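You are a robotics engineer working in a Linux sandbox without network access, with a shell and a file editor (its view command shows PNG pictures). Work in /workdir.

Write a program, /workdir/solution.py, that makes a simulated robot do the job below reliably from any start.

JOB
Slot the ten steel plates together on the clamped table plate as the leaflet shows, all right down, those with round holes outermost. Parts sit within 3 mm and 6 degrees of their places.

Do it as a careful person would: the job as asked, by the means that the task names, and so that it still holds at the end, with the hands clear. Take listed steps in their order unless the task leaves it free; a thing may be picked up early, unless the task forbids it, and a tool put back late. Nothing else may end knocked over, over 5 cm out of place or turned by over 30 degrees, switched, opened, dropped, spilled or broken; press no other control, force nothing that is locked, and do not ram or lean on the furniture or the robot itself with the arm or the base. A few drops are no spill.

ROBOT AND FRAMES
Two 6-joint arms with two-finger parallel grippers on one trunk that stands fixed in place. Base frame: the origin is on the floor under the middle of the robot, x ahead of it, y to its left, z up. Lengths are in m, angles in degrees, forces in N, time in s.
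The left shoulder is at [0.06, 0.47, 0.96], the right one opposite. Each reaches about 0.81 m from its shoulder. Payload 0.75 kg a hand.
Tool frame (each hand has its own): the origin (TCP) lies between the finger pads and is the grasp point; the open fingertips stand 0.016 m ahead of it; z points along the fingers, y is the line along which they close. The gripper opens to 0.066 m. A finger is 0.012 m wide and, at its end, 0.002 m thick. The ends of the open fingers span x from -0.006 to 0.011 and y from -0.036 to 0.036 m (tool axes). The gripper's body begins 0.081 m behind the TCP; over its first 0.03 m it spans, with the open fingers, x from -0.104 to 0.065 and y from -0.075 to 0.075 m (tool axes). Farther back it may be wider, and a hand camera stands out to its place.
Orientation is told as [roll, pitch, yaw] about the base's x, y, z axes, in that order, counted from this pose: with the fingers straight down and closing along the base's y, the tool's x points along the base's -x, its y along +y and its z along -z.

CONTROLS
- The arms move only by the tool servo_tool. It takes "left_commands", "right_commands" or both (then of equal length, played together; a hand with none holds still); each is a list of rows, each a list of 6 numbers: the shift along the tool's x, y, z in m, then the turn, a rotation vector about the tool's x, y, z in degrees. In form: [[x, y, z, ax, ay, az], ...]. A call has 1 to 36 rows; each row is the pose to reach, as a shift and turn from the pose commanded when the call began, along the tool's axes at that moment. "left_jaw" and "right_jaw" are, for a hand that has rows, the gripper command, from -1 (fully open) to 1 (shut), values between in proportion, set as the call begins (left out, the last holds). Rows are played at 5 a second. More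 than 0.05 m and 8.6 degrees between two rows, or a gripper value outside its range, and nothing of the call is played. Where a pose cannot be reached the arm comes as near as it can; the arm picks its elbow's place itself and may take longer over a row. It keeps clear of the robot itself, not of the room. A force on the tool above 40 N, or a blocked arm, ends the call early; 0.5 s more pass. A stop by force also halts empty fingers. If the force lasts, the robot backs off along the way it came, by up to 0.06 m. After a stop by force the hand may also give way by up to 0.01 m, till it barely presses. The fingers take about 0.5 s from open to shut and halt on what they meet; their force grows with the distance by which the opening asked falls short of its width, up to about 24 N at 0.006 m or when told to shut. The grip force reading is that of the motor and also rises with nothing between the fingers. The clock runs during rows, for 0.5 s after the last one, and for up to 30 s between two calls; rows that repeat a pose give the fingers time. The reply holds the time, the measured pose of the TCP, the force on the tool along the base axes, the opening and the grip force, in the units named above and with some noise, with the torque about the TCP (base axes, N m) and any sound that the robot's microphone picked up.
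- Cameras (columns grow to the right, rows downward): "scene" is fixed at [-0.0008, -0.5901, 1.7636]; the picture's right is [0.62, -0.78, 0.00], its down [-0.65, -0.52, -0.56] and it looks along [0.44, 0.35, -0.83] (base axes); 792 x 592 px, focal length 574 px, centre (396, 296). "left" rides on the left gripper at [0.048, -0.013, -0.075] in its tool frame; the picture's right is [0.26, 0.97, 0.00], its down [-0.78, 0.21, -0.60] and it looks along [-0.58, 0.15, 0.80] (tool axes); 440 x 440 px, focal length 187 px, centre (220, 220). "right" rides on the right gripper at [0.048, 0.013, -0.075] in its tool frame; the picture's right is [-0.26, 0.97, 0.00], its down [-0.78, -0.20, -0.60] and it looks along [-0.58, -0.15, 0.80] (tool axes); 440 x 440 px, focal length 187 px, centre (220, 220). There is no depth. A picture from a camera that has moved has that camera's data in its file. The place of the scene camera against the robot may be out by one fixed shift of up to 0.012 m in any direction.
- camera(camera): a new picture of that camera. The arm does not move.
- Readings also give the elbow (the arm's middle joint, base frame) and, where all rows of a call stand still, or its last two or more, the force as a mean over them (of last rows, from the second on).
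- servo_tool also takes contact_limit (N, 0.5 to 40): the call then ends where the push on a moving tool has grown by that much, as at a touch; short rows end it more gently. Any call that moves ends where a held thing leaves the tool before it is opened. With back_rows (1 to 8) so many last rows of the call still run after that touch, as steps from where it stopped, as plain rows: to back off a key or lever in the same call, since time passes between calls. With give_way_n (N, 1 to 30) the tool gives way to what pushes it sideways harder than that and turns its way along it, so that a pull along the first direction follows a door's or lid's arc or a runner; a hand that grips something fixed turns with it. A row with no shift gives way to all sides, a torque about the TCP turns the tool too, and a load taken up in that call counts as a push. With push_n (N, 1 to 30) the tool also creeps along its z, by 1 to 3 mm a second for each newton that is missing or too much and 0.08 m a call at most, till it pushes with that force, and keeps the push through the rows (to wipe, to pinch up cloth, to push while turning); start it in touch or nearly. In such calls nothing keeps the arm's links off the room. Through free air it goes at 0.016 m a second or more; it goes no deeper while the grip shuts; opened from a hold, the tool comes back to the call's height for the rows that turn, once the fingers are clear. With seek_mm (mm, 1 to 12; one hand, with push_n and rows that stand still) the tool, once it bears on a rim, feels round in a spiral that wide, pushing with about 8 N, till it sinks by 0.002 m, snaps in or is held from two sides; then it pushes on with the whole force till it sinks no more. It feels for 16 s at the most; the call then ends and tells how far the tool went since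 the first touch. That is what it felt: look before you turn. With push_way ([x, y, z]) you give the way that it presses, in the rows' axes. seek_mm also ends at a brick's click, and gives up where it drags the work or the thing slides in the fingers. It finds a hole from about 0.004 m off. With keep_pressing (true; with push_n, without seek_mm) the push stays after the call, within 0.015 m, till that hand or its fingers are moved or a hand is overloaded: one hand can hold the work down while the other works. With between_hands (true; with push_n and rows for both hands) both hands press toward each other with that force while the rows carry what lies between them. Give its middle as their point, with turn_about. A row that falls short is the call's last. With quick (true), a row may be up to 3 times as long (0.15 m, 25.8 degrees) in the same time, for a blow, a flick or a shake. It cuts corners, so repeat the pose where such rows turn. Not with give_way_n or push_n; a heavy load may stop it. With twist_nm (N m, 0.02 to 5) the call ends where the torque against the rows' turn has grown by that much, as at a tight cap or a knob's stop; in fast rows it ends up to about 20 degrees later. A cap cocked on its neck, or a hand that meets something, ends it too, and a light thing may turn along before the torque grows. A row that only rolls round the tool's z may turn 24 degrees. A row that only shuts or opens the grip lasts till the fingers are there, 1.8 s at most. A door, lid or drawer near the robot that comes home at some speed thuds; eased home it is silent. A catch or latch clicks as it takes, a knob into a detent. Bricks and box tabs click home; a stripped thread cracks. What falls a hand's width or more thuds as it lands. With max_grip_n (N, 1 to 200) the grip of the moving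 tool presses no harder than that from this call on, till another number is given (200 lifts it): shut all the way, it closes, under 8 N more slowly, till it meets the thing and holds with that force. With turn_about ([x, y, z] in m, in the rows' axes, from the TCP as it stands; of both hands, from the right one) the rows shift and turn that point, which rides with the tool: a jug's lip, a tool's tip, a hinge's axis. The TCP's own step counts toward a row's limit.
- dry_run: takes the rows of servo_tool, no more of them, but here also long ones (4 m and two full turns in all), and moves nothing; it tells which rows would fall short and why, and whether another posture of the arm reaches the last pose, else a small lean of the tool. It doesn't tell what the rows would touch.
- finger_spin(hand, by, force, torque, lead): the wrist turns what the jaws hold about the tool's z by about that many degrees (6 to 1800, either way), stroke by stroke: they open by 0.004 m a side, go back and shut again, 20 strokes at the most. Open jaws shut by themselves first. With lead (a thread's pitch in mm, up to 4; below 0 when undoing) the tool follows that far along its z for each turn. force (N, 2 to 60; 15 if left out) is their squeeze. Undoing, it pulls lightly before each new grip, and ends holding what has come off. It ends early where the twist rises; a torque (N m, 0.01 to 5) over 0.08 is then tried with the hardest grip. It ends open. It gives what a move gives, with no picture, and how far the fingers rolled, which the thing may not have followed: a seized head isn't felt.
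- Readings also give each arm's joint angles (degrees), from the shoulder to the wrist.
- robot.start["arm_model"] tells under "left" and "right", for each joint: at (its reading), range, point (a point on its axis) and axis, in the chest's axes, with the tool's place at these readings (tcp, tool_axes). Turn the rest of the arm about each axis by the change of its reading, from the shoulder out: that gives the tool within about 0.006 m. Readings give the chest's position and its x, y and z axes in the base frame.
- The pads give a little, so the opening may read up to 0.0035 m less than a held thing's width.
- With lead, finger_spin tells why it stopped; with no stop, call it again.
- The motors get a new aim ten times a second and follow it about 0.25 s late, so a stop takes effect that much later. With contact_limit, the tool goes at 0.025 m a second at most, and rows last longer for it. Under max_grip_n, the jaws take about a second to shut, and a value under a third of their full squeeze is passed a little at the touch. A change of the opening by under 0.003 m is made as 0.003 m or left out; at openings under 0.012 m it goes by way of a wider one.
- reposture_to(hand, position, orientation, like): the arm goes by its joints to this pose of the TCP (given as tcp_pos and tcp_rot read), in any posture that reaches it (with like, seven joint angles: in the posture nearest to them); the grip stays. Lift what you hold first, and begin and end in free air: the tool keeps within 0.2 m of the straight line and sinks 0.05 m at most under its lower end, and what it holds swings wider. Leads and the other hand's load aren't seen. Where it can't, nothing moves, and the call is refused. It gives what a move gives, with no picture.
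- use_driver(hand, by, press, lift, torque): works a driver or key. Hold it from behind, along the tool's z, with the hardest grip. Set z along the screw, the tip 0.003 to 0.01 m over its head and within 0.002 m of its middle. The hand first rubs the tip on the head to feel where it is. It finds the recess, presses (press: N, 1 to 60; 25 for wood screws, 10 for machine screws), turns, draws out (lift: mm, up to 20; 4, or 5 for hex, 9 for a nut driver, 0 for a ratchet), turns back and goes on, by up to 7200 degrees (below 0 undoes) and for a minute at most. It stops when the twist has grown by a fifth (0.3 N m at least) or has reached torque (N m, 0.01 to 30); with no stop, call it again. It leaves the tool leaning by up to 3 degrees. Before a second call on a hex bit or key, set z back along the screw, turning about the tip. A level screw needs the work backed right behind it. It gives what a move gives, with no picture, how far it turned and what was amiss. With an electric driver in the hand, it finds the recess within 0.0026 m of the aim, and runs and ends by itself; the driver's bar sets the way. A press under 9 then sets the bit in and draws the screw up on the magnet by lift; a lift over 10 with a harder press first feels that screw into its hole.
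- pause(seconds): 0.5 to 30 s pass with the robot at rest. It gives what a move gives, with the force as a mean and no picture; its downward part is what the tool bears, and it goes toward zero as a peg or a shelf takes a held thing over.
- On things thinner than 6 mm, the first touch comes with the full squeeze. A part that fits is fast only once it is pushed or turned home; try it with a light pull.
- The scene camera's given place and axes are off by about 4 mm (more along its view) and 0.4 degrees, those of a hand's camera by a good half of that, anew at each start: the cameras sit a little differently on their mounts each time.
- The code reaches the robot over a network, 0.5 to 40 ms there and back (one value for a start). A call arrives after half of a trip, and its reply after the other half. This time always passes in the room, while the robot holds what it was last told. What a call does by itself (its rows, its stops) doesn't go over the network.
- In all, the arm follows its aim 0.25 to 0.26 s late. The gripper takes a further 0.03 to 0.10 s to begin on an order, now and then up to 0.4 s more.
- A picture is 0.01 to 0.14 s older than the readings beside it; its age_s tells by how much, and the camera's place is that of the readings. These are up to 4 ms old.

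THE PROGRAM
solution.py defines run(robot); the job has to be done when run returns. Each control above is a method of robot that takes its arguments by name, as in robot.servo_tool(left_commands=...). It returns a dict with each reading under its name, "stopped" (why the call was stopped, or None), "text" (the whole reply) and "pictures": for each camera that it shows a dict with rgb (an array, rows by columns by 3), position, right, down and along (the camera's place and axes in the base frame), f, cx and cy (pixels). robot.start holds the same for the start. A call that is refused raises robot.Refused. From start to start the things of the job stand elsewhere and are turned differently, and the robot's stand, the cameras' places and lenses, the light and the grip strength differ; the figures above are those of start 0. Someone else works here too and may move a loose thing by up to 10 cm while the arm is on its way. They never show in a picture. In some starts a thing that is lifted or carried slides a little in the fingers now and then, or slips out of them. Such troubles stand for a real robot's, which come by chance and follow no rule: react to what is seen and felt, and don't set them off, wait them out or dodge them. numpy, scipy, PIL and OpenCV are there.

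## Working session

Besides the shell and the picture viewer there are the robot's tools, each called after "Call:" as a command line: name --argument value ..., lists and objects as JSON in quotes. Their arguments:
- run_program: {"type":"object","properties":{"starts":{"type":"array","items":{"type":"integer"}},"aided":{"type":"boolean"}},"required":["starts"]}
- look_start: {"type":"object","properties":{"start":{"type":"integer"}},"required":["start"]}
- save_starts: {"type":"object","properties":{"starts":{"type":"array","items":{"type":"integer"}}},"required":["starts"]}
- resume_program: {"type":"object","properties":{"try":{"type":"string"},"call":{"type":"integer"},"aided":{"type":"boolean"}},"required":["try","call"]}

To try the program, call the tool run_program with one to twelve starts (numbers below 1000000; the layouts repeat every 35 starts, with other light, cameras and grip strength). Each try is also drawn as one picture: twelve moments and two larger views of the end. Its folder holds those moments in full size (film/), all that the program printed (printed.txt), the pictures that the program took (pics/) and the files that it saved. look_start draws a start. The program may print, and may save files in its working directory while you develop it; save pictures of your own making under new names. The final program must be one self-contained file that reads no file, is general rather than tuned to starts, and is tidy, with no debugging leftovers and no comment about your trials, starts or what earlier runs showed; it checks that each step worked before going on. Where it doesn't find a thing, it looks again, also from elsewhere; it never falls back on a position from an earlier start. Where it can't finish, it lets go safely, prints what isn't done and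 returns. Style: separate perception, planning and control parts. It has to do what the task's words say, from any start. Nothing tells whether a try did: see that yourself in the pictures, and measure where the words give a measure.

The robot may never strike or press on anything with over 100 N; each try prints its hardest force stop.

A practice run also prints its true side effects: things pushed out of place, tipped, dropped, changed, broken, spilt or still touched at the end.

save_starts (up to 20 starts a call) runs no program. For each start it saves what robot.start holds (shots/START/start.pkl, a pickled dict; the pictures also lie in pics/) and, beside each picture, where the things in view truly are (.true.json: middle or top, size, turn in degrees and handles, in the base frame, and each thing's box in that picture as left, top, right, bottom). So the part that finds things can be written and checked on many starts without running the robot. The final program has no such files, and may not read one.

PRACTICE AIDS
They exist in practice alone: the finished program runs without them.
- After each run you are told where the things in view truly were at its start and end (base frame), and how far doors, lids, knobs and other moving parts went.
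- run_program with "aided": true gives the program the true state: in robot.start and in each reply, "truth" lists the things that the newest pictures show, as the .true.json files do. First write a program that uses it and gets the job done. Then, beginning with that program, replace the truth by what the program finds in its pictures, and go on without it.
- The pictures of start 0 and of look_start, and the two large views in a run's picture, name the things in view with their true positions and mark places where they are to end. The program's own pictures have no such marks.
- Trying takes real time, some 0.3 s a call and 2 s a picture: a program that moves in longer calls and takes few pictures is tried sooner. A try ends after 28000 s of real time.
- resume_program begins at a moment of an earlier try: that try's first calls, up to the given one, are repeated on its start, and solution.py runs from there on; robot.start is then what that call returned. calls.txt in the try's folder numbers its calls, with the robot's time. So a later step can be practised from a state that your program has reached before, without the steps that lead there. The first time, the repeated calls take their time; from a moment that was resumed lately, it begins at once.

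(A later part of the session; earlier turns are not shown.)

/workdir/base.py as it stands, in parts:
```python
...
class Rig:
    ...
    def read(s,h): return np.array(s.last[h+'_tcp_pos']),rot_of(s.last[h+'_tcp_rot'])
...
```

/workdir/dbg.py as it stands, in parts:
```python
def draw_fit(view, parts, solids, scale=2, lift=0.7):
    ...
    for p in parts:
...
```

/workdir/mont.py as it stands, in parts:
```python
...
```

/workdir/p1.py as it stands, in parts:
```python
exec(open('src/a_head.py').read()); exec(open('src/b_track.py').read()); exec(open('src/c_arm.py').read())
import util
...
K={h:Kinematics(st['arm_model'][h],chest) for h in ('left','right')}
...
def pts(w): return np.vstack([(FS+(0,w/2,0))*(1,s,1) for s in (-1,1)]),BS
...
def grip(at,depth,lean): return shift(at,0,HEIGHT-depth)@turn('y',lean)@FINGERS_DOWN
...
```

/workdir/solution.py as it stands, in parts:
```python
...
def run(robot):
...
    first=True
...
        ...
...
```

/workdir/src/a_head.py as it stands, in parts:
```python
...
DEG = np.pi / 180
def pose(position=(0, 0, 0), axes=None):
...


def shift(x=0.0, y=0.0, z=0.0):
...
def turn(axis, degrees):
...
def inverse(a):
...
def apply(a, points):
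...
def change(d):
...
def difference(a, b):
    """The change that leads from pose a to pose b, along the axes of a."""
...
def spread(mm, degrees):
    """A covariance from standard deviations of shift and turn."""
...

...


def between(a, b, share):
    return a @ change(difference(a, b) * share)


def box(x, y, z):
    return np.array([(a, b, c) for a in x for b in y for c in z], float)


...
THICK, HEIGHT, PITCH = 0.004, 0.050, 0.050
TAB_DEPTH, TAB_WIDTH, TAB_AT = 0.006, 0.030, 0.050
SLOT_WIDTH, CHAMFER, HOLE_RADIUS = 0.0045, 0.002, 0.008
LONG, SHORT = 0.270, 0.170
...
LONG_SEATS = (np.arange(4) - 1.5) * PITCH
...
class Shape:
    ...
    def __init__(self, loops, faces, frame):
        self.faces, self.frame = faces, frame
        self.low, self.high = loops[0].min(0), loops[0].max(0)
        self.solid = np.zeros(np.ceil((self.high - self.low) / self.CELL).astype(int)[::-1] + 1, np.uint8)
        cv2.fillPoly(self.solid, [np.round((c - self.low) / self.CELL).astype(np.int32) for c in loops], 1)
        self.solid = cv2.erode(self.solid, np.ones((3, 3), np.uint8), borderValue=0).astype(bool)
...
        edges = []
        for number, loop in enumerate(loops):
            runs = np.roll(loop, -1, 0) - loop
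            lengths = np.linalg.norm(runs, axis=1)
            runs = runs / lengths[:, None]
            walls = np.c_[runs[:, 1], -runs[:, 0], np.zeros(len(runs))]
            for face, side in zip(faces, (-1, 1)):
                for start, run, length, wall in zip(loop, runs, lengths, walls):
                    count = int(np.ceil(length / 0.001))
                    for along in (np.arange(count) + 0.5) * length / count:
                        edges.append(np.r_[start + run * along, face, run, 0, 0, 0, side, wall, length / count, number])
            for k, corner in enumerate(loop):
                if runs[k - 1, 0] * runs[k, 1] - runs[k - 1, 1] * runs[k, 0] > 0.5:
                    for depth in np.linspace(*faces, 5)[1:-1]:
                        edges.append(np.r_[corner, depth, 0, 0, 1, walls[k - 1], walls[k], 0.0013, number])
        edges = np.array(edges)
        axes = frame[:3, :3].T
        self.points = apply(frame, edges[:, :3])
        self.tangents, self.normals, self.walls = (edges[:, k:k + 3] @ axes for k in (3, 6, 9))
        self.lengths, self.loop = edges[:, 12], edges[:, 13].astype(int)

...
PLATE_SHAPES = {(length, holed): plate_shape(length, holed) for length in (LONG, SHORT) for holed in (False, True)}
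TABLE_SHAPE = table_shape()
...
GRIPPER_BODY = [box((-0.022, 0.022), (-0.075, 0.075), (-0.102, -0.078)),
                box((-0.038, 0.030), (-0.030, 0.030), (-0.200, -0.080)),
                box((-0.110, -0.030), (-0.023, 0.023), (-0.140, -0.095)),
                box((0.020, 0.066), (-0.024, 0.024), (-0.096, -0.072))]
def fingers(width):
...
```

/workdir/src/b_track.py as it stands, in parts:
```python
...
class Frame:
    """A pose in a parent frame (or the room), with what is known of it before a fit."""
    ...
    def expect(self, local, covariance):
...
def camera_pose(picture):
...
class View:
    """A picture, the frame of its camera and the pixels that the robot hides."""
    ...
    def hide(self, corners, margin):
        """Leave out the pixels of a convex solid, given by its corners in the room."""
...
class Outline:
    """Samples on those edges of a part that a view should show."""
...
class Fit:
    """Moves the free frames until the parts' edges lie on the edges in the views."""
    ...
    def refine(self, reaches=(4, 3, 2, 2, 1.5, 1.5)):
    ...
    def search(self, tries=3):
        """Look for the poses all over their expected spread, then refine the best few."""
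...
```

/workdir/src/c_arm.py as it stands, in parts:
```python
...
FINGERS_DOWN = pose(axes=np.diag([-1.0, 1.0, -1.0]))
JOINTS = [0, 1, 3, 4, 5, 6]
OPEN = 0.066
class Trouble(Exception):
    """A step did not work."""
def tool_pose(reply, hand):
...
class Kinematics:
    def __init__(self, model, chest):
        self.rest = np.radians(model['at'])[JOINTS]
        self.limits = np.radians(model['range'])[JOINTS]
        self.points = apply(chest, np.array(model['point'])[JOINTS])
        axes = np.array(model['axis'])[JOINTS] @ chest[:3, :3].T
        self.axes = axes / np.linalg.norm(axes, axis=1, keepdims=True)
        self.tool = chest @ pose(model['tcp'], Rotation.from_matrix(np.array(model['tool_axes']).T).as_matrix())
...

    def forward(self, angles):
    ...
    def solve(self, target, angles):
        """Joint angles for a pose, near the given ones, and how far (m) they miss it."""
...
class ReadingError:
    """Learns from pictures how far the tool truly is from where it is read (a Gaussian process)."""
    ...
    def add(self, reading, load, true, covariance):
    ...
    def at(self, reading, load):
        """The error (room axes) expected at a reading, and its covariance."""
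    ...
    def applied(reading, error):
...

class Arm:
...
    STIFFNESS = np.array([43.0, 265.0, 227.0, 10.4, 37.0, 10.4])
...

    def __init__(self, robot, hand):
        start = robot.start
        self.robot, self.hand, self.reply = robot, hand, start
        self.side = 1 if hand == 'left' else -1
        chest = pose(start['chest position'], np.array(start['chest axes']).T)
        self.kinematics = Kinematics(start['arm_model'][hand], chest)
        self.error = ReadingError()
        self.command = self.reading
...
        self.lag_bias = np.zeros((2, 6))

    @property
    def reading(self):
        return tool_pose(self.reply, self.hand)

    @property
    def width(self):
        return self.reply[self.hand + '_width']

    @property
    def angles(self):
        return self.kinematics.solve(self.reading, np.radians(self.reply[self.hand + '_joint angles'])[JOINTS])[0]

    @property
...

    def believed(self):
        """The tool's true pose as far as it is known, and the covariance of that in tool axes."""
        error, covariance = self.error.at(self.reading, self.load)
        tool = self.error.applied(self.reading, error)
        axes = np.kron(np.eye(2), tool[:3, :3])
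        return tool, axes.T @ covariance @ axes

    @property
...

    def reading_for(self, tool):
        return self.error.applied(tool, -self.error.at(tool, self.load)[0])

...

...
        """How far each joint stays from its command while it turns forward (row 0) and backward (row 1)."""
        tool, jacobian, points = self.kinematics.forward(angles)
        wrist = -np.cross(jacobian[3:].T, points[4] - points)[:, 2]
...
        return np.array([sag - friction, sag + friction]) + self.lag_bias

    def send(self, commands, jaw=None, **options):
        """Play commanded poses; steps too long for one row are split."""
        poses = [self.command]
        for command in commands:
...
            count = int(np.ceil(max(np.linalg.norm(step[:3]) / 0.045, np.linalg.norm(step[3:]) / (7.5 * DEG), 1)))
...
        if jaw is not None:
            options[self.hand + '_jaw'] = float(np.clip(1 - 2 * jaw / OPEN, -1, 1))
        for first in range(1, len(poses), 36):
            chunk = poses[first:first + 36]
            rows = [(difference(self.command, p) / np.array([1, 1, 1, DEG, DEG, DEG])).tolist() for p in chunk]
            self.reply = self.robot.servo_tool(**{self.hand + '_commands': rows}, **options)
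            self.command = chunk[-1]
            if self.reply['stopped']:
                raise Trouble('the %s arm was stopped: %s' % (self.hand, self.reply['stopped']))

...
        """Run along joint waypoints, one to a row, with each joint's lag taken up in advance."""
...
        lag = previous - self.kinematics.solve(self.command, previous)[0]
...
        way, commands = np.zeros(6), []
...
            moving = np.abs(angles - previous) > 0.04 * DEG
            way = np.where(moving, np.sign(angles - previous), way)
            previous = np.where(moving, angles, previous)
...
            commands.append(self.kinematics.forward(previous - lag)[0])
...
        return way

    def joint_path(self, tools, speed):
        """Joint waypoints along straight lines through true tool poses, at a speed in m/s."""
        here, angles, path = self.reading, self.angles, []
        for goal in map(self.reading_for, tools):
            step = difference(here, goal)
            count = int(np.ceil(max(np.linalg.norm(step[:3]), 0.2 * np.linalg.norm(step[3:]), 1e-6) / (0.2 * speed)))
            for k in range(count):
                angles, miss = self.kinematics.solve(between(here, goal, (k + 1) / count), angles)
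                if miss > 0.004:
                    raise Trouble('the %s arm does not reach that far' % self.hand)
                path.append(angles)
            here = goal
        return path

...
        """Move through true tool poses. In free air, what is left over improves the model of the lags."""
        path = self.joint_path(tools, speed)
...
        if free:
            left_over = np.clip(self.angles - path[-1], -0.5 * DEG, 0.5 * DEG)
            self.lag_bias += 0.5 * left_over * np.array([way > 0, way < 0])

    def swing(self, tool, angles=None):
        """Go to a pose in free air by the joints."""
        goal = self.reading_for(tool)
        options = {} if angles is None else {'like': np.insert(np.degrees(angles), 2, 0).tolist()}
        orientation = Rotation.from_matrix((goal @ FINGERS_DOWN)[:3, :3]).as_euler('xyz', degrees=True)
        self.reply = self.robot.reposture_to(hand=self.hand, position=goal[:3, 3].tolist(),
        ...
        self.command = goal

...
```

```bash
cd /workdir && python3 - <<'EOF'
import re
a=open('src/a_head.py').read()
a=a.replace('''def box(x, y, z):''','''def about(point, covariance):
    """A covariance of changes about a point, told about the origin."""
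    lever = np.eye(6)
    lever[:3, 3:] = np.cross(point, np.eye(3)).T
    return lever @ covariance @ lever.T


def between(a, b, share):
    return a @ change(difference(a, b) * share)


def box(x, y, z):''')
a=a.replace('''        edges = []
        for number, loop''','''        self.weight = self.solid.sum() * self.CELL ** 2 * (faces[1] - faces[0]) * 78000
        edges = []
        for number, loop''')
open('src/a_head.py','w').write(a)

c=open('src/c_arm.py').read()
c=c.replace('''def between(a, b, share):
    return a @ change(difference(a, b) * share)


''','')
c=c.replace('''        self.shoulder = self.points[1]
''','''        self.shoulder, self.wrist = self.points[1], apply(inverse(self.tool), self.points[4])
''')
i=c.index('class Arm:')
c=c[:i]+'''class Arm:
    """Loads are lists of (force on the tool in room axes, where it acts in tool axes)."""
    STIFFNESS = np.array([43.0, 265.0, 227.0, 10.4, 37.0, 10.4])
    STRETCH = 0.600

    def __init__(self, robot, hand):
        start = robot.start
        self.robot, self.hand, self.reply = robot, hand, start
        self.side = 1 if hand == 'left' else -1
        chest = pose(start['chest position'], np.array(start['chest axes']).T)
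        self.kinematics = Kinematics(start['arm_model'][hand], chest)
        self.error = ReadingError()
        self.command = self.reading
        self.loads = []
        self.lag_bias = np.zeros((2, 6))

    @property
    def reading(self):
        return tool_pose(self.reply, self.hand)

    @property
    def width(self):
        return self.reply[self.hand + '_width']

    @property
    def angles(self):
        return self.kinematics.solve(self.reading, np.radians(self.reply[self.hand + '_joint angles'])[JOINTS])[0]

    @property
    def load(self):
        return -sum(force[2] for force, _ in self.loads)

    def believed(self):
        """The tool's true pose as far as it is known, and the covariance of that in tool axes."""
        error, covariance = self.error.at(self.reading, self.load)
        tool = self.error.applied(self.reading, error)
        axes = np.kron(np.eye(2), tool[:3, :3])
        return tool, axes.T @ covariance @ axes

    @property
    def tool(self):
        return self.believed()[0]

    def reading_for(self, tool):
        return self.error.applied(tool, -self.error.at(tool, self.load)[0])

    def reaches(self, tool, margin=0.0):
        wrist = apply(self.reading_for(tool), self.kinematics.wrist)
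        return np.linalg.norm(wrist - self.kinematics.shoulder) <= self.STRETCH - margin

    def lags(self, angles, loads):
        """How far each joint stays from its command while it turns forward (row 0) and backward (row 1)."""
        tool, jacobian, points = self.kinematics.forward(angles)
        wrist = -np.cross(jacobian[3:].T, points[4] - points)[:, 2]
        own = (wrist * (0, 6.3, 1.7, 0, 0, 0) - jacobian[2] * (6.7, 6.7, 1.7, 0.6, 0.8, 0)) / self.STIFFNESS
        wrench = sum((np.r_[force, np.cross(tool[:3, :3] @ point, force)] for force, point in loads), np.zeros(6))
        sag = own + wrench @ jacobian / self.STIFFNESS
        friction = np.array([0.16, 0.38, 0.35, 0.15, 0.22, 0.18]) * DEG + 0.3 * np.abs(own) + 0.25 * np.abs(sag)
        return np.array([sag - friction, sag + friction]) + self.lag_bias

    def send(self, commands, jaw=None, **options):
        """Play commanded poses; steps too long for one row are split."""
        poses = [self.command]
        for command in commands:
            start = poses[-1]
            step = difference(start, command)
            count = int(np.ceil(max(np.linalg.norm(step[:3]) / 0.045, np.linalg.norm(step[3:]) / (7.5 * DEG), 1)))
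            poses += [between(start, command, (k + 1) / count) for k in range(count)]
        if jaw is not None:
            options[self.hand + '_jaw'] = float(np.clip(1 - 2 * jaw / OPEN, -1, 1))
        for first in range(1, len(poses), 36):
            chunk = poses[first:first + 36]
            rows = [(difference(self.command, p) / np.array([1, 1, 1, DEG, DEG, DEG])).tolist() for p in chunk]
            self.reply = self.robot.servo_tool(**{self.hand + '_commands': rows}, **options)
            self.command = chunk[-1]
            if self.reply['stopped']:
                raise Trouble('the %s arm was stopped: %s' % (self.hand, self.reply['stopped']))

    def track(self, path, loads, **options):
        """Run along joint waypoints, one to a row, with each joint's lag taken up in advance."""
        previous = self.angles
        forward, backward = self.lags(previous, self.loads)
        lag = previous - self.kinematics.solve(self.command, previous)[0]
        state = (lag - forward) / np.maximum(backward - forward, 0.05 * DEG)
        way, commands = np.zeros(6), []
        for row, angles in enumerate(path):
            moving = np.abs(angles - previous) > 0.04 * DEG
            way = np.where(moving, np.sign(angles - previous), way)
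            previous = np.where(moving, angles, previous)
            state = np.where(way == 0, state, way < 0)
            share = min((row + 1) / min(len(path), 4), 1)
            forward, backward = (1 - share) * self.lags(angles, self.loads) + share * self.lags(angles, loads)
            lag = forward + state * np.maximum(backward - forward, 0.05 * DEG)
            commands.append(self.kinematics.forward(previous - lag)[0])
        self.loads = loads
        self.send(commands + commands[-1:] * 2, **options)
        return way

    def joint_path(self, tools, speed):
        """Joint waypoints along straight lines through true tool poses, at a speed in m/s."""
        here, angles, path = self.reading, self.angles, []
        for goal in map(self.reading_for, tools):
            step = difference(here, goal)
            count = int(np.ceil(max(np.linalg.norm(step[:3]), 0.2 * np.linalg.norm(step[3:]), 1e-6) / (0.2 * speed)))
            for k in range(count):
                angles, miss = self.kinematics.solve(between(here, goal, (k + 1) / count), angles)
                if miss > 0.004:
                    raise Trouble('the %s arm does not reach that far' % self.hand)
                path.append(angles)
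            here = goal
        return path

    def move(self, *tools, speed=0.08, loads=None, free=True, **options):
        """Move through true tool poses. In free air, what is left over improves the model of the lags."""
        path = self.joint_path(tools, speed)
        if loads is not None:
            path += path[-1:] * (4 - len(path))
        way = self.track(path, self.loads if loads is None else loads, **options)
        if free:
            left_over = np.clip(self.angles - path[-1], -0.5 * DEG, 0.5 * DEG)
            self.lag_bias += 0.5 * left_over * np.array([way > 0, way < 0])

    def swing(self, tool, angles=None):
        """Go to a pose in free air by the joints."""
        goal = self.reading_for(tool)
        options = {} if angles is None else {'like': np.insert(np.degrees(angles), 2, 0).tolist()}
        orientation = Rotation.from_matrix((goal @ FINGERS_DOWN)[:3, :3]).as_euler('xyz', degrees=True)
        self.reply = self.robot.reposture_to(hand=self.hand, position=goal[:3, 3].tolist(),
                                             orientation=orientation.tolist(), **options)
        self.command = goal

    def set_jaw(self, width, **options):
        self.send([self.command] * 5, jaw=width, **options)
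'''
open('src/c_arm.py','w').write(c)
EOF
cat > src/d_sight.py <<'EOF'


class Plate(Frame):
    def __init__(self, local, length, holed):
        super().__init__(local, shape=PLATE_SHAPES[length, holed])
        self.length, self.holed = length, holed

    def attach(self, parent):
        world = self.world
        self.parent, self.local = parent, inverse(parent.world) @ world if parent else world


class Sight:
    """What is known of the table plate, the plates and the hands, kept up to date from pictures."""

    def __init__(self, robot, arms):
        self.robot, self.arms = robot, arms
        self.hands = {arm: Frame(arm.reading) for arm in arms}
        self.cameras = {arm: Frame(inverse(arm.reading) @ camera_pose(robot.start['pictures'][arm.hand]), self.hands[arm])
                        for arm in arms}
        self.table, self.plates = None, []

    @property
    def parts(self):
        return [self.table] + self.plates

    def update_hands(self):
        for arm, hand in self.hands.items():
            tool, covariance = arm.believed()
            hand.expect(tool, covariance + spread(1.5, 0.6))

    def hand_view(self, arm):
        view = View(self.robot.camera(camera=arm.hand)['pictures'][arm.hand], self.cameras[arm])
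        for other, hand in self.hands.items():
            for piece in fingers(other.width) + ([] if other is arm else GRIPPER_BODY):
                view.hide(apply(hand.world, piece), 6 if other is arm else 4)
        return view

    def look(self, arms, plate=None, covariance=None):
        """Place these hands' cameras against the parts at rest, and find one plate. Returns how well it shows."""
        self.update_hands()
        views = [self.hand_view(arm) for arm in arms]
        resting = [part for part in self.parts if part is not plate]
        free = [self.hands[arm] for arm in arms]
        for view, hand in zip(views, free):
            Fit([view], resting, [hand], self.parts).search()
        if plate:
            plate.expect(plate.local, covariance)
            Fit(views, [plate], [plate], self.parts).search()
        fit = Fit(views, self.parts, free + [plate] * bool(plate), self.parts)
        fit.refine((2, 1.5, 1.5))
        for k, arm in enumerate(arms):
            arm.error.add(arm.reading, arm.load, free[k].local, fit.covariance[6 * k:6 * k + 6, 6 * k:6 * k + 6])
        self.last = fit
        return min(support(view, [plate], self.parts) for view in views) if plate else None


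def support(view, parts, solids):
    values = np.concatenate([Outline(view, part, solids).support() for part in parts])
    return values.sum() / (len(values) + 5)
EOF
cat > src/e_plan.py <<'EOF'


# ======================================================================================
# Planning. A plate's x points to the side that the hand leans to
# ======================================================================================
UP = np.array([0.0, 0.0, 1.0])
FORK = 0.013


def grip_pose(offset, depth, lean):
    """The tool on a plate's top edge, leaning in the plate's plane, its camera on the upper side."""
    return shift(offset, 0, HEIGHT - depth) @ turn('y', lean) @ FINGERS_DOWN


def perched(seat, tilt, across, height):
    """A long plate tilted toward the seat's y, with the low edge of its tabs at this place over the slots."""
    return seat @ shift(0, across, height) @ turn('x', -tilt) @ shift(0, -THICK / 2, TAB_DEPTH)


def wedged(seat, tilt):
    """A tilted long plate with its tabs as deep in the slots as the tilt lets them."""
    sine, cosine = np.sin(tilt * DEG), np.cos(tilt * DEG)
    depth = min((SLOT_WIDTH - THICK * cosine) / max(sine, 1e-3), TAB_DEPTH)
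    return perched(seat, tilt, SLOT_WIDTH / 2 - depth * sine, -depth * cosine)


def tab_edges(plate, seat):
    """Where the low edges of a long plate's two tabs lie in the seat's frame."""
    return apply(inverse(seat) @ plate, [(x, THICK / 2, -TAB_DEPTH) for x in (-TAB_AT, TAB_AT)])


def least_tilt(arm, tool_at, start=0, margin=0.0):
    """The least tilt at which the arm reaches tool_at(tilt)."""
    for tilt in range(start, 50):
        if arm.reaches(tool_at(tilt), margin):
            return tilt
    raise Trouble('out of the %s arm\'s reach' % arm.hand)


def watching(target, heading, pitch=35, distance=0.16):
    """A tool pose from which the hand's camera sees a point past the open fingers."""
    return pose(target) @ turn('z', heading) @ turn('y', -pitch) @ FINGERS_DOWN @ shift(0.015, 0, -distance)
EOF
cat > exp_common.py <<'EOF'

import pickle,time
np.set_printoptions(suppress=True,linewidth=200,precision=2)
LOG=open('log.txt','w')
def say(*a): print(*a,file=LOG,flush=True)
def fmt(d): return np.round(d*np.r_[[1000]*3,[1/DEG]*3],1)
def wdiff(a,b): return np.r_[b[:3,3]-a[:3,3],Rotation.from_matrix(b[:3,:3]@a[:3,:3].T).as_rotvec()]
COUNT=[0]
_look=Sight.look
def look(s,arms,plate=None,covariance=None):
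    t0=time.time(); r=_look(s,arms,plate,covariance); n=COUNT[0]; COUNT[0]+=1
    txt='#%d '%n
    for a,v in zip(arms,s.last.views):
        h=s.hands[a]
        txt+=' %s surprise %s sup %.2f'%(a.hand[0],fmt(wdiff(h.expected,h.local)),support(v,[p for p in s.parts if p is not plate],s.parts))
        cv2.imwrite('f%03d_%s.png'%(n,a.hand),draw_fit(v,s.parts,s.parts)[...,::-1])
    if plate: txt+='\n      plate moved %s sup %s'%(fmt(difference(plate.expected,plate.local)),[round(support(v,[plate],s.parts),2) for v in s.last.views])
    say(txt,'t %.1f'%(time.time()-t0)); return r
Sight.look=look
_move=Arm.move
def move(a,*T,**kw):
    _move(a,*T,**kw); say('   go',a.hand[0],fmt(wdiff(T[-1],a.tool)),'q',np.degrees(a.angles).round(0),'F',a.reply[a.hand+'_wrist_force'],'w',a.width)
Arm.move=move
def stub(s):
    s.table=Frame(pose((0.58,0.005,0.754)),shape=TABLE_SHAPE)
    s.plates=[Plate(pose((x,0.31,0.748))@turn('z',90),LONG,bool(h)) for x,h in zip((0.502,0.554,0.606,0.658),(0,1,1,0))]
    s.plates+=[Plate(pose((0.58,-0.185-0.046*k,0.748))@turn('z',180),SHORT,k in (2,4)) for k in range(6)]
def tell(robot,plate):
    r=robot.camera(camera='scene'); c=apply(plate.world,(0,0,0.022 if plate.length==LONG else 0.025))
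    T=[t for t in r.get('truth') or [] if t['name'][:4] in('long','shor')]
    if T:
        t=min(T,key=lambda t:np.linalg.norm(t['centre']-c)); say('   TRUTH',t['name'],t['centre'],t['yaw'],t['tilt'],t['foot_top_z'],'mine',c*1000,'tilt %.1f'%(np.arccos(plate.world[2,2])/DEG))
EOF
cat > exp5.py <<'EOF'
def run(robot):
    L,R=Arm(robot,'left'),Arm(robot,'right'); S=Sight(robot,[L,R]); stub(S)
    R.swing(watching((0.58,0.005,0.78),35)); S.look([R])
    seats=[S.table.world@shift(x)@turn('z',90) for x in LONG_SEATS]
    first=True
    for p,seat,offset in ((S.plates[0],seats[2],0.02),(S.plates[3],seats[1],0.02),(S.plates[2],seats[3],0.03),(S.plates[1],seats[0],0.0)):
        say('=== plate',p.world[:3,3],'to',seat[:3,3])
        g=grip_pose(offset,0.004,35)
        def high(P,z): return (lambda f:f(least_tilt(L,f)))(lambda t:shift(z=z)@P@turn('x',-t)@g)
        if first: L.swing(high(p.world,0.09),np.radians([6,30,90,40,57,70])); first=False
        L.move(high(p.world,0.08),speed=0.15,jaw=0.026)
        L.move(high(p.world,0.035)); S.look([L],p,spread(1,0.5))
        L.move(p.world@g,speed=0.04); S.look([L],p,spread(1,0.5))
        L.move(p.world@g,speed=0.03)
        L.set_jaw(0); say('shut',L.width)
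        S.update_hands(); home=p.world; p.attach(S.hands[L]); say('in hand',fmt(difference(inverse(g),p.local)))
        d=difference(inverse(g),p.local)*(1,0,1,0,1,0); p.local=inverse(g)@change(d)
        gp=(offset,0,HEIGHT-0.01); held=about(gp,spread(np.array([2,1.5,2]),np.array([1,1.5,0.7])))
        def loads(N=0,side=0): return [(-p.shape.weight*UP,apply(p.local,(0,0,0.024))),(N*UP-side*seat[:3,1],apply(p.local,(0,THICK/2,-TAB_DEPTH)))]
        def tool(P): return P@inverse(p.local)
        def state(tag): S.update_hands(); say('  ',tag,'tabs',(tab_edges(p.world,seat)*1000).round(1).tolist(),'off',fmt(difference(seat,p.world)))
        L.move(high(home,0.02),speed=0.04,loads=loads(),free=False)
        tilt=least_tilt(L,lambda t:shift(z=0.02)@tool(perched(seat,t,-0.002,0)),15,0.001)
        say('tilt',tilt)
        L.move(high(home,0.08),high(seat,0.075),speed=0.12)
        t1=least_tilt(L,lambda t:tool(perched(seat,t,-0.001,0.04)),tilt)
        L.move(tool(perched(seat,t1,-0.001,0.04))); S.look([L,R],p,held); state('hover'); tell(robot,p); say('in hand',fmt(difference(inverse(g),p.local)))
        L.move(tool(perched(seat,tilt,-0.001,0.008)),speed=0.04); S.look([L,R],p,held); state('low')
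        L.move(tool(perched(seat,tilt,-0.001,0.003)),speed=0.02); state('lower')
        L.move(tool(perched(seat,tilt,-0.001,-0.001)),speed=0.01,loads=loads(5),free=False); state('down'); S.look([L,R],p,held); state('down')
        L.move(tool(wedged(seat,tilt)),speed=0.01,loads=loads(6,2),free=False); state('drag'); S.look([L,R],p,held); state('drag'); tell(robot,p)
        t2=least_tilt(L,lambda t:tool(wedged(seat,t)))
        if t2<tilt-1:
            L.move(*[tool(wedged(seat,t)) for t in np.linspace(tilt,t2,5)[1:]],speed=0.03,loads=loads(6,0.5),free=False); state('raised %d'%t2); S.look([L,R],p,held); state('raised'); tell(robot,p)
        L.move(L.tool,loads=loads(p.shape.weight),free=False); state('unloaded')
        def fork(t,across): return seat@shift(offset-0.009,across,0.039)@turn('x',-t)@turn('y',35)@FINGERS_DOWN@shift(0,-FORK/2,-0.016)
        t3=least_tilt(L,lambda t:fork(t,-0.002),t2)
        say('fork tilt',t3)
        L.move(L.tool@shift(0,-0.004,0),speed=0.02,loads=[],free=False,jaw=FORK); p.attach(None)
        S.look([L,R],p,about((0,0,0),spread(1.5,np.array([6,1,1])))); state('forked'); tell(robot,p)
        L.move(fork(t3,-0.001),speed=0.015,free=False); p.local=seat
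        S.look([L,R],p,spread(1.5,np.array([4,1,1]))); state('pushed'); tell(robot,p)
        L.move(fork(t3,0.004),speed=0.02,free=False)
        t4=least_tilt(L,lambda t:shift(z=0.04)@fork(t,0.004),t3)
        L.move(shift(z=0.04)@fork(t4,0.004),speed=0.04)
        S.look([L,R],p,spread(1.5,np.array([4,1,1]))); state('left'); tell(robot,p)
EOF
cat > mk.sh <<'EOF'
#!/bin/bash
cat src/a_head.py src/b_track.py src/c_arm.py src/d_sight.py src/e_plan.py dbg.py exp_common.py "$@" > solution.py
EOF
./mk.sh exp5.py && python3 -c "
import solution as s
print([p.weight for p in s.PLATE_SHAPES.values()])
import numpy as np
print(s.about((0,0,0.04),s.spread(0,np.array([1,0,0]))).round(8)[[1,3]][:,[1,3]])"
```

```text
[np.float64(4.0649115), np.float64(3.735264), np.float64(2.4810434999999997), np.float64(2.283255)]
[[0. 0.]
 [0. 0.]]
```

Call:
run_program --starts '[2]' --aided true

```text
start 2: the program crashed; ended at 62 s after 49 calls; force stops 1, the hardest at 40 N; side effects: slot long is still touched; picture: runs/008_start2/film.png
truly, at the start (base frame, m): long holed plate middle [0.606, 0.31, 0.77], turned -90.0 degrees; long plain rib middle [0.502, 0.31, 0.77], turned -90.0 degrees; long plain rib middle [0.658, 0.31, 0.77], turned -90.0 degrees; long holed plate middle [0.554, 0.31, 0.77], turned -90.0 degrees; short holed plate middle [0.58, -0.277, 0.773], turned 0.0 degrees; short plain rib middle [0.58, -0.185, 0.773], turned 0.0 degrees; short plain rib middle [0.58, -0.231, 0.773], turned 0.0 degrees; short plain rib middle [0.58, -0.323, 0.773], turned 0.0 degrees; short plain rib middle [0.58, -0.415, 0.773], turned 0.0 degrees; short holed plate middle [0.58, -0.369, 0.773], turned 0.0 degrees
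truly, at the end (base frame, m): long holed plate middle [0.606, 0.31, 0.77], turned -90.0 degrees; long plain rib middle [0.608, 0.005, 0.776], turned -90.0 degrees; long plain rib middle [0.656, 0.308, 0.778], turned -90.0 degrees; long holed plate middle [0.554, 0.31, 0.77], turned -90.0 degrees; short holed plate middle [0.58, -0.277, 0.773], turned 0.0 degrees; short plain rib middle [0.58, -0.185, 0.773], turned 0.0 degrees; short plain rib middle [0.58, -0.231, 0.773], turned 0.0 degrees; short plain rib middle [0.58, -0.323, 0.773], turned 0.0 degrees; short plain rib middle [0.58, -0.415, 0.773], turned 0.0 degrees; short holed plate middle [0.58, -0.369, 0.773], turned 0.0 degrees; table top leaflet middle [0.823, -0.084, 0.873], turned -92.0 degrees
Traceback (most recent call last):
  File "solution.py", line 854, in run
    L.move(high(home,0.02),speed=0.04,loads=loads(),free=False)
    ~~~~~~^^^^^^^^^^^^^^^^^^^^^^^^^^^^^^^^^^^^^^^^^^^^^^^^^^^^^
  File "solution.py", line 822, in move
    _move(a,*T,**kw); say('   go',a.hand[0],fmt(wdiff(T[-1],a.tool)),'q',np.degrees(a.angles).round(0),'F',a.reply[a.hand+'_wrist_force'],'w',a.width)
    ~~~~~^^^^^^^^^^^
  File "solution.py", line 672, in move
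    way = self.track(path, self.loads if loads is None else loads, **options)
  File "solution.py", line 650, in track
    self.send(commands + commands[-1:] * 2, **options)
    ~~~~~~~~~^^^^^^^^^^^^^^^^^^^^^^^^^^^^^^^^^^^^^^^^^
  File "solution.py", line 631, in send
    raise Trouble('the %s arm was stopped: %s' % (self.hand, self.reply['stopped']))
<run_path>.Trouble: the left arm was stopped: stopped in row 5 (left hand): the force on the tool passed its limit at 40 N (the readings are from after the stop); the commanded pose is now the measured one
```

```bash
cd /workdir && cut -c1-220 runs/008_start2/log.txt
```

```text
#0  r surprise [ 0.2 -7.2  1.8  2.2  2.1 -1.1] sup 0.71 t 1.2
=== plate [0.5  0.31 0.75] to [0.6  0.01 0.75]
   go l [-0.4  0.1 -0.4 -0.1  0.3 -0.1] q [ 3. 27. 95. 40. 62. 72.] F [2.6, -0.2, 3.6] w 0.0261
   go l [-0.2  0.  -1.1 -0.1 -0.   0.4] q [ 3. 32. 97. 43. 57. 67.] F [3.0, 0.9, 2.9] w 0.0261
#1  l surprise [-0.6  2.9 -2.6 -0.7 -0.2  1.4] sup 0.67
      plate moved [ 0.   0.1 -0.   0.1 -0.   0. ] sup [np.float64(0.7)] t 1.3
   go l [-0.8 -1.  -0.5 -0.1 -0.   0.1] q [ 4. 37. 96. 44. 55. 64.] F [-8.6, 1.6, 3.0] w 0.0261
#2  l surprise [ 0.4  0.  -0.2  0.   0.   0. ] sup 0.69
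      plate moved [-0.  -0.   0.1 -0.  -0.  -0. ] sup [np.float64(0.71)] t 1.3
   go l [-0.2 -0.4 -0.5 -0.1  0.3 -0.1] q [ 4. 37. 96. 44. 55. 64.] F [-10.3, 0.1, 2.6] w 0.0261
shut 0.0038
in hand [-0.1 -0.5  1.3 -0.3  0.1  0.1]
   go l [-1.4 -2.6 -1.  -0.9  0.7  0.4] q [ 4. 34. 96. 43. 57. 66.] F [7.9, -1.1, -9.9] w 0.0038
tilt 15
   go l [ 0.1 -3.1  1.5 -1.2  0.4  0.3] q [ 34.  62.  30.  26.  58. 110.] F [-20.1, 12.9, -4.5] w 0.0038
   go l [ 1.1 -3.   1.4 -0.8 -0.1  0.3] q [ 34.  66.  28.  26.  57. 110.] F [-18.4, 12.1, -1.9] w 0.0038
#3  l surprise [ 0.3 -0.6  1.6 -0.9  0.4 -0.3] sup 0.63 r surprise [ 0.3  0.6 -0.6 -0.1 -0.1  0.2] sup 0.73
      plate moved [ 0.  -1.6 -0.5  0.1 -0.1 -0.1] sup [np.float64(0.61), np.float64(0.55)] t 2.5
   hover tabs [[-55.0, -3.9, 44.8], [45.0, -3.9, 42.1]] off [ -4.8  -4.3  49.8 -14.7   1.6   0.2]
   TRUTH long plain rib [0.604, 0.001, 0.825] -90.0 15 [0.794, 0.857] mine [603.74   0.79 825.04] tilt 14.8
in hand [-0.1 -1.6  0.8  0.1  0.  -0.1]
   go l [ 1.2 -0.6  2.4 -0.7 -0.2 -0. ] q [ 34.  67.  33.  27.  52. 107.] F [5.7, -3.3, -1.9] w 0.0038
#4  l surprise [ 0.2  0.2 -0.1 -0.1 -0.   0.1] sup 0.68 r surprise [-0.1 -0.1 -0.2  0.  -0.1  0. ] sup 0.74
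      plate moved [ 0.3  0.   0.4  0.1 -0.1  0. ] sup [np.float64(0.72), np.float64(0.73)] t 2.4
   low tabs [[-50.7, -2.6, 11.6], [49.3, -2.4, 10.3]] off [ -0.7  -2.9  17.3 -15.1   0.7   0.2]
   go l [ 0.5 -1.5  3.1 -0.5 -0.3  0.2] q [ 34.  67.  33.  26.  51. 107.] F [3.9, -1.2, -1.2] w 0.0038
   lower tabs [[-51.9, -2.0, 6.8], [48.1, -1.7, 5.9]] off [ -1.8  -2.2  12.6 -15.3   0.5   0.3]
   go l [-0.6  0.6 -0.3  1.  -0.4 -0.3] q [ 34.  68.  33.  25.  52. 107.] F [-19.0, 12.2, 4.2] w 0.0038
   down tabs [[-48.6, -0.5, -2.4], [51.4, -0.9, -0.7]] off [  1.3  -1.    4.8 -15.4  -0.9  -0.4]
#5  l surprise [ 0.1 -0.2  0.6 -0.2  0.1 -0.1] sup 0.65 r surprise [-0.3 -0.  -0.   0.  -0.1  0. ] sup 0.73
      plate moved [-0.3 -0.1  0.1 -0.1  0.4  0.3] sup [np.float64(0.78), np.float64(0.74)] t 2.7
   down tabs [[-49.5, -0.6, -1.0], [50.5, -0.9, -0.6]] off [  0.5  -1.1   5.5 -15.4  -0.2  -0.2]
   go l [-2.   0.3 -1.9  0.6  0.  -0.3] q [ 35.  67.  34.  25.  51. 107.] F [17.8, -6.3, -5.5] w 0.0041
   drag tabs [[-49.3, 4.0, -5.0], [50.7, 3.4, -4.0]] off [  0.7   3.3   1.8 -15.   -0.5  -0.4]
#6  l surprise [ 0.4  0.2  0.1 -0.1  0.   0. ] sup 0.64 r surprise [ 0.   0.  -0.3 -0.  -0.1 -0. ] sup 0.74
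      plate moved [-0.2 -1.9  0.1 -2.5  0.3  0.5] sup [np.float64(0.77), np.float64(0.75)] t 2.4
   drag tabs [[-49.4, 1.2, -3.9], [50.6, 1.3, -3.7]] off [  0.6   1.1   2.5 -17.4  -0.1   0. ]
   TRUTH long plain rib [0.597, 0.005, 0.777] -90.0 18 [0.75, 0.805] mine [597.3    5.53 777.51] tilt 17.4
   go l [-0.2  0.1  4.7 -0.1  0.4 -0.1] q [ 35.  67.  33.  26.  52. 107.] F [-14.6, 10.3, -3.6] w 0.0038
   unloaded tabs [[-49.5, 1.8, 0.9], [50.5, 1.7, 0.8]] off [  0.5   1.6   7.1 -17.1   0.1  -0.1]
fork tilt 19
   go l [ 1.1  3.4 -2.2  0.9 -0.2 -0.2] q [ 34.  69.  30.  24.  54. 108.] F [-12.8, 8.5, 1.7] w 0.0128
#7  l surprise [-0.1 -0.2  0.3 -0.  -0.  -0. ] sup 0.64 r surprise [-0.   0.   0.1 -0.   0.1 -0. ] sup 0.74
      plate moved [-0.5 -1.4 -7.   6.8 -0.   0. ] sup [np.float64(0.84), np.float64(0.54)] t 2.6
   forked tabs [[-50.0, -0.9, -5.4], [50.0, -0.9, -5.4]] off [  0.   -1.8   0.8 -10.3   0.   -0. ]
   TRUTH long plain rib [0.602, 0.005, 0.776] -90.0 8 [0.749, 0.804] mine [602.85   5.03 776.48] tilt 10.3
   go l [-0.7  0.9 -1.6  0.3  0.4 -0.1] q [ 34.  70.  29.  24.  51. 106.] F [0.9, -1.0, 1.2] w 0.0128
#8  l surprise [ 0.4  0.  -0.2 -0.   0.  -0. ] sup 0.69 r surprise [-0.2 -0.1 -0.2  0.  -0.1  0. ] sup 0.74
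      plate moved [ 0.1 -0.   0.2  5.5  0.   0. ] sup [np.float64(0.8), np.float64(0.75)] t 2.5
   pushed tabs [[-49.9, 2.5, -5.6], [50.1, 2.6, -5.6]] off [ 0.1 -0.   0.2  5.5  0.   0. ]
   TRUTH long plain rib [0.607, 0.005, 0.776] -90.0 5 [0.749, 0.804] mine [607.1    5.07 776.07] tilt 5.5
   go l [-1.2 -0.3  0.7  0.1  0.3  0. ] q [ 34.  67.  34.  25.  48. 106.] F [21.6, -14.2, -4.0] w 0.0128
   go l [ 1.3  2.6  2.1  0.8 -0.8 -0. ] q [ 34.  63.  33.  22.  52. 108.] F [4.1, -4.2, -4.0] w 0.0128
#9  l surprise [ 0.   0.2  0.   0.  -0.1 -0.1] sup 0.61 r surprise [-0.1 -0.  -0.1  0.  -0.  -0. ] sup 0.74
      plate moved [-0.  -0.1  0.   2.3 -0.  -0. ] sup [np.float64(0.76), np.float64(0.7)] t 2.4
   left tabs [[-50.0, 2.7, -5.5], [50.0, 2.7, -5.5]] off [ 0.  -0.1  0.2  7.8 -0.   0. ]
   TRUTH long plain rib [0.608, 0.005, 0.776] -90.0 8 [0.749, 0.804] mine [608.12   5.02 776.  ] tilt 7.8
=== plate [0.66 0.31 0.75] to [0.55 0.01 0.75]
   go l [-0.9  3.4 -2.   0.6  0.1 -0. ] q [ 3. 61. 32. 34. 85. 88.] F [-4.6, -0.1, 0.6] w 0.0258
   go l [-1.3 -0.8  0.2 -0.1  0.1 -0. ] q [ 3. 66. 29. 35. 84. 88.] F [-22.5, 0.1, 1.5] w 0.0258
#10  l surprise [-0.5 -0.2  0.4 -0.2 -0.1 -0.3] sup 0.69
      plate moved [ 0.  -0.  -0.  -0.1 -0.  -0. ] sup [np.float64(0.73)] t 1.3
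   go l [-3.3  1.1 -0.1  0.4  0.3 -0.1] q [ 3. 71. 27. 34. 83. 87.] F [-8.2, 1.0, 2.6] w 0.0258
#11  l surprise [ 0.2 -0.   0.2  0.  -0.   0.1] sup 0.72
      plate moved [0.  0.1 0.1 0.1 0.1 0. ] sup [np.float64(0.71)] t 1.4
   go l [-4.   1.  -4.2  0.6  0.5 -0. ] q [ 3. 71. 27. 34. 83. 87.] F [5.1, -0.7, 1.2] w 0.0258
shut 0.0038
in hand [-1.3 -2.4  4.5 -0.   0.1 -0.1]
```

```bash
cd /workdir && python3 - <<'EOF'
c=open('src/c_arm.py').read()
c=c.replace('''        self.shoulder, self.wrist = self.points[1], apply(inverse(self.tool), self.points[4])
''','''        self.shoulder, self.wrist = self.points[1], apply(inverse(self.tool), self.points[4])
        self.links = np.linalg.norm([self.points[2] - self.shoulder, self.points[4] - self.points[2]], axis=1)
        self.zeros = self.rest[1:3] - self.bends(self.tool)

    def bends(self, tool):
        """The upper arm's angle from upright and the elbow's bend that bring the wrist behind this tool pose."""
        (upper, fore), way = self.links, apply(tool, self.wrist) - self.shoulder
        bend = np.arccos(np.clip((way @ way - upper ** 2 - fore ** 2) / (2 * upper * fore), -1, 1))
        rise = np.arctan2(fore * np.sin(bend), upper + fore * np.cos(bend))
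        return np.array([np.arctan2(np.hypot(*way[:2]), way[2]) - rise, bend])
''')
c=c.replace('''    STRETCH = 0.600
''','''    LEAST_BEND, SHOULDER_MARGIN = 32 * DEG, 2 * DEG
''')
c=c.replace('''        wrist = apply(self.reading_for(tool), self.kinematics.wrist)
        return np.linalg.norm(wrist - self.kinematics.shoulder) <= self.STRETCH - margin
''','''        shoulder, elbow = self.kinematics.bends(self.reading_for(tool)) + self.kinematics.zeros
        return shoulder <= self.kinematics.limits[1, 1] - self.SHOULDER_MARGIN - margin and elbow >= self.LEAST_BEND + margin
''')
open('src/c_arm.py','w').write(c)
a=open('src/a_head.py').read()
a=a.replace("SLOT_WIDTH, CHAMFER, HOLE_RADIUS = 0.0045","SLOT_WIDTH, CHAMFER, HOLE_RADIUS = 0.0048")
open('src/a_head.py','w').write(a)
EOF
cat > p2.py <<'EOF'
from p1 import *
exec(open('src/e_plan.py').read())
k=K['left']
def ok(T,j2=68,el=32):
    a,b=np.degrees(k.bends(T)+k.zeros); return a<=j2 and b>=el
def vclear(P,x=0.605):
    m=(np.abs(P[:,0]-x)<0.0025)&(np.abs(P[:,1]-0.005)<0.135); return 1000*(P[m,2].min()-0.804) if m.any() else 99
if __name__=='__main__':
  for j2,el in ((68,32),(69.5,29)):
    print(j2,el)
    for depth in (0.004,0.0,-0.004):
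      for at in (0,0.02,0.03,0.04,0.06,0.09):
        row=[]
        for lean in (15,20,25,30,35,40):
            for phi in range(5,50):
                T=wedged(seat(3),phi)@grip(at,depth,lean)
                if ok(T,j2,el): break
            f,b=pts(0.004)
            row.append('l%d phi %d f %3.0f b %3.0f'%(lean,phi,vclear(apply(T,f)),vclear(apply(T,b),0.555)))
        print('%6.3f %.2f'%(depth,at),' | '.join(row))
EOF
python3 p2.py; python3 mont.py v/a.png 2 0.9 runs/008_start2/f006_left.png runs/008_start2/f006_right.png runs/008_start2/f008_left.png runs/008_start2/f008_right.png
```

```text
68 32
 0.004 0.00 l15 phi 49 f -26 b   8 | l20 phi 43 f -20 b  12 | l25 phi 39 f -17 b  16 | l30 phi 37 f -15 b  13 | l35 phi 36 f -15 b   8 | l40 phi 36 f -17 b   1
 0.004 0.02 l15 phi 40 f -16 b  21 | l20 phi 36 f -12 b  24 | l25 phi 33 f -10 b  20 | l30 phi 31 f  -8 b  18 | l35 phi 30 f  -9 b  12 | l40 phi 30 f -10 b   5
 0.004 0.03 l15 phi 36 f -12 b  27 | l20 phi 33 f  -9 b  26 | l25 phi 30 f  -6 b  23 | l30 phi 29 f  -6 b  19 | l35 phi 28 f  -6 b  13 | l40 phi 27 f  -7 b   7
 0.004 0.04 l15 phi 33 f  -8 b  29 | l20 phi 30 f  -5 b  29 | l25 phi 28 f  -4 b  27 | l30 phi 26 f  -2 b  21 | l35 phi 25 f  -3 b  18 | l40 phi 25 f  -4 b  10
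 0.004 0.06 l15 phi 29 f  -3 b  34 | l20 phi 26 f   1 b  31 | l25 phi 24 f   3 b  29 | l30 phi 23 f   2 b  26 | l35 phi 22 f   2 b  21 | l40 phi 21 f   1 b  14
 0.004 0.09 l15 phi 23 f   7 b  39 | l20 phi 21 f   9 b  38 | l25 phi 19 f  11 b  37 | l30 phi 18 f  11 b  36 | l35 phi 17 f  12 b  39 | l40 phi 17 f  10 b  39
 0.000 0.00 l15 phi 47 f -22 b  14 | l20 phi 41 f -16 b  19 | l25 phi 38 f -14 b  20 | l30 phi 36 f -12 b  18 | l35 phi 34 f -11 b  14 | l40 phi 34 f -12 b   7
 0.000 0.02 l15 phi 38 f -12 b  28 | l20 phi 35 f -10 b  29 | l25 phi 32 f  -6 b  25 | l30 phi 30 f  -5 b  23 | l35 phi 29 f  -5 b  18 | l40 phi 29 f  -7 b  10
 0.000 0.03 l15 phi 35 f  -8 b  35 | l20 phi 32 f  -6 b  31 | l25 phi 30 f  -4 b  29 | l30 phi 28 f  -3 b  26 | l35 phi 27 f  -3 b  21 | l40 phi 26 f  -3 b  15
 0.000 0.04 l15 phi 32 f  -5 b  34 | l20 phi 30 f  -3 b  32 | l25 phi 27 f   0 b  32 | l30 phi 26 f   0 b  27 | l35 phi 25 f   0 b  22 | l40 phi 24 f  -1 b  16
 0.000 0.06 l15 phi 28 f   1 b  39 | l20 phi 26 f   3 b  37 | l25 phi 24 f   5 b  35 | l30 phi 22 f   6 b  32 | l35 phi 21 f   6 b  26 | l40 phi 21 f   3 b  18
 0.000 0.09 l15 phi 23 f   9 b  43 | l20 phi 21 f  11 b  42 | l25 phi 19 f  13 b  41 | l30 phi 17 f  15 b  42 | l35 phi 16 f  16 b  45 | l40 phi 16 f  14 b  44
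-0.004 0.00 l15 phi 45 f -18 b  20 | l20 phi 40 f -13 b  24 | l25 phi 37 f -11 b  30 | l30 phi 34 f  -8 b  24 | l35 phi 33 f  -8 b  19 | l40 phi 33 f  -9 b  12
-0.004 0.02 l15 phi 37 f  -9 b  33 | l20 phi 34 f  -6 b  34 | l25 phi 31 f  -3 b  33 | l30 phi 29 f  -1 b  28 | l35 phi 28 f  -2 b  23 | l40 phi 27 f  -2 b  17
-0.004 0.03 l15 phi 34 f  -5 b  40 | l20 phi 31 f  -2 b  36 | l25 phi 29 f  -0 b  34 | l30 phi 27 f   1 b  31 | l35 phi 26 f   1 b  26 | l40 phi 25 f   1 b  20
-0.004 0.04 l15 phi 32 f  -3 b  40 | l20 phi 29 f   0 b  38 | l25 phi 27 f   2 b  35 | l30 phi 25 f   4 b  33 | l35 phi 24 f   4 b  27 | l40 phi 23 f   3 b  21
-0.004 0.06 l15 phi 28 f   3 b  42 | l20 phi 25 f   6 b  42 | l25 phi 23 f   8 b  40 | l30 phi 22 f   9 b  35 | l35 phi 20 f  10 b  31 | l40 phi 20 f   8 b  24
-0.004 0.09 l15 phi 23 f  11 b  47 | l20 phi 21 f  14 b  45 | l25 phi 19 f  16 b  45 | l30 phi 17 f  17 b  47 | l35 phi 16 f  18 b  48 | l40 phi 15 f  20 b  50
69.5 29
 0.004 0.00 l15 phi 46 f -23 b  13 | l20 phi 41 f -18 b  18 | l25 phi 38 f -16 b  17 | l30 phi 35 f -13 b  13 | l35 phi 34 f -14 b   8 | l40 phi 33 f -14 b   2
 0.004 0.02 l15 phi 38 f -14 b  26 | l20 phi 34 f -10 b  25 | l25 phi 32 f  -9 b  22 | l30 phi 30 f  -8 b  19 | l35 phi 29 f  -8 b  14 | l40 phi 28 f  -8 b   8
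 0.004 0.03 l15 phi 35 f -11 b  28 | l20 phi 32 f  -7 b  25 | l25 phi 29 f  -5 b  25 | l30 phi 27 f  -3 b  22 | l35 phi 26 f  -4 b  16 | l40 phi 26 f  -6 b   9
 0.004 0.04 l15 phi 32 f  -7 b  31 | l20 phi 29 f  -4 b  28 | l25 phi 27 f  -2 b  26 | l30 phi 25 f  -1 b  23 | l35 phi 24 f  -1 b  17 | l40 phi 24 f  -3 b  12
 0.004 0.06 l15 phi 28 f  -1 b  35 | l20 phi 25 f   2 b  33 | l25 phi 23 f   4 b  31 | l30 phi 22 f   4 b  25 | l35 phi 21 f   4 b  20 | l40 phi 20 f   2 b  16
 0.004 0.09 l15 phi 23 f   7 b  39 | l20 phi 20 f  11 b  38 | l25 phi 19 f  11 b  37 | l30 phi 17 f  13 b  38 | l35 phi 16 f  14 b  41 | l40 phi 16 f  14 b  40
 0.000 0.00 l15 phi 44 f -19 b  19 | l20 phi 39 f -14 b  24 | l25 phi 36 f -11 b  24 | l30 phi 34 f -10 b  19 | l35 phi 33 f -10 b  14 | l40 phi 32 f -10 b   8
 0.000 0.02 l15 phi 37 f -11 b  30 | l20 phi 33 f  -7 b  30 | l25 phi 31 f  -5 b  27 | l30 phi 29 f  -4 b  24 | l35 phi 28 f  -4 b  19 | l40 phi 27 f  -4 b  13
 0.000 0.03 l15 phi 34 f  -8 b  33 | l20 phi 31 f  -4 b  33 | l25 phi 28 f  -1 b  30 | l30 phi 27 f  -1 b  26 | l35 phi 25 f   0 b  22 | l40 phi 25 f  -2 b  14
 0.000 0.04 l15 phi 31 f  -3 b  36 | l20 phi 29 f  -1 b  34 | l25 phi 26 f   2 b  31 | l30 phi 25 f   2 b  29 | l35 phi 24 f   1 b  23 | l40 phi 23 f   1 b  17
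 0.000 0.06 l15 phi 27 f   2 b  40 | l20 phi 25 f   4 b  39 | l25 phi 23 f   6 b  35 | l30 phi 21 f   8 b  31 | l35 phi 20 f   7 b  25 | l40 phi 19 f   6 b  21
 0.000 0.09 l15 phi 22 f  11 b  45 | l20 phi 20 f  13 b  43 | l25 phi 18 f  15 b  43 | l30 phi 17 f  15 b  42 | l35 phi 15 f  20 b  46 | l40 phi 15 f  20 b  46
-0.004 0.00 l15 phi 42 f -15 b  26 | l20 phi 38 f -11 b  27 | l25 phi 35 f  -8 b  29 | l30 phi 33 f  -7 b  26 | l35 phi 31 f  -5 b  20 | l40 phi 31 f  -7 b  16
-0.004 0.02 l15 phi 36 f  -8 b  34 | l20 phi 32 f  -4 b  37 | l25 phi 30 f  -2 b  32 | l30 phi 28 f  -1 b  30 | l35 phi 27 f  -0 b  25 | l40 phi 26 f  -1 b  18
-0.004 0.03 l15 phi 33 f  -4 b  38 | l20 phi 30 f  -0 b  38 | l25 phi 28 f   1 b  36 | l30 phi 26 f   3 b  31 | l35 phi 25 f   2 b  25 | l40 phi 24 f   2 b  22
-0.004 0.04 l15 phi 31 f  -2 b  42 | l20 phi 28 f   2 b  39 | l25 phi 26 f   4 b  37 | l30 phi 24 f   5 b  34 | l35 phi 23 f   5 b  29 | l40 phi 22 f   5 b  23
-0.004 0.06 l15 phi 27 f   4 b  44 | l20 phi 25 f   6 b  42 | l25 phi 22 f  11 b  40 | l30 phi 21 f  11 b  37 | l35 phi 19 f  12 b  31 | l40 phi 19 f   9 b  25
-0.004 0.09 l15 phi 22 f  13 b  49 | l20 phi 20 f  15 b  47 | l25 phi 18 f  18 b  47 | l30 phi 16 f  20 b  47 | l35 phi 15 f  21 b  50 | l40 phi 14 f  24 b  51
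```

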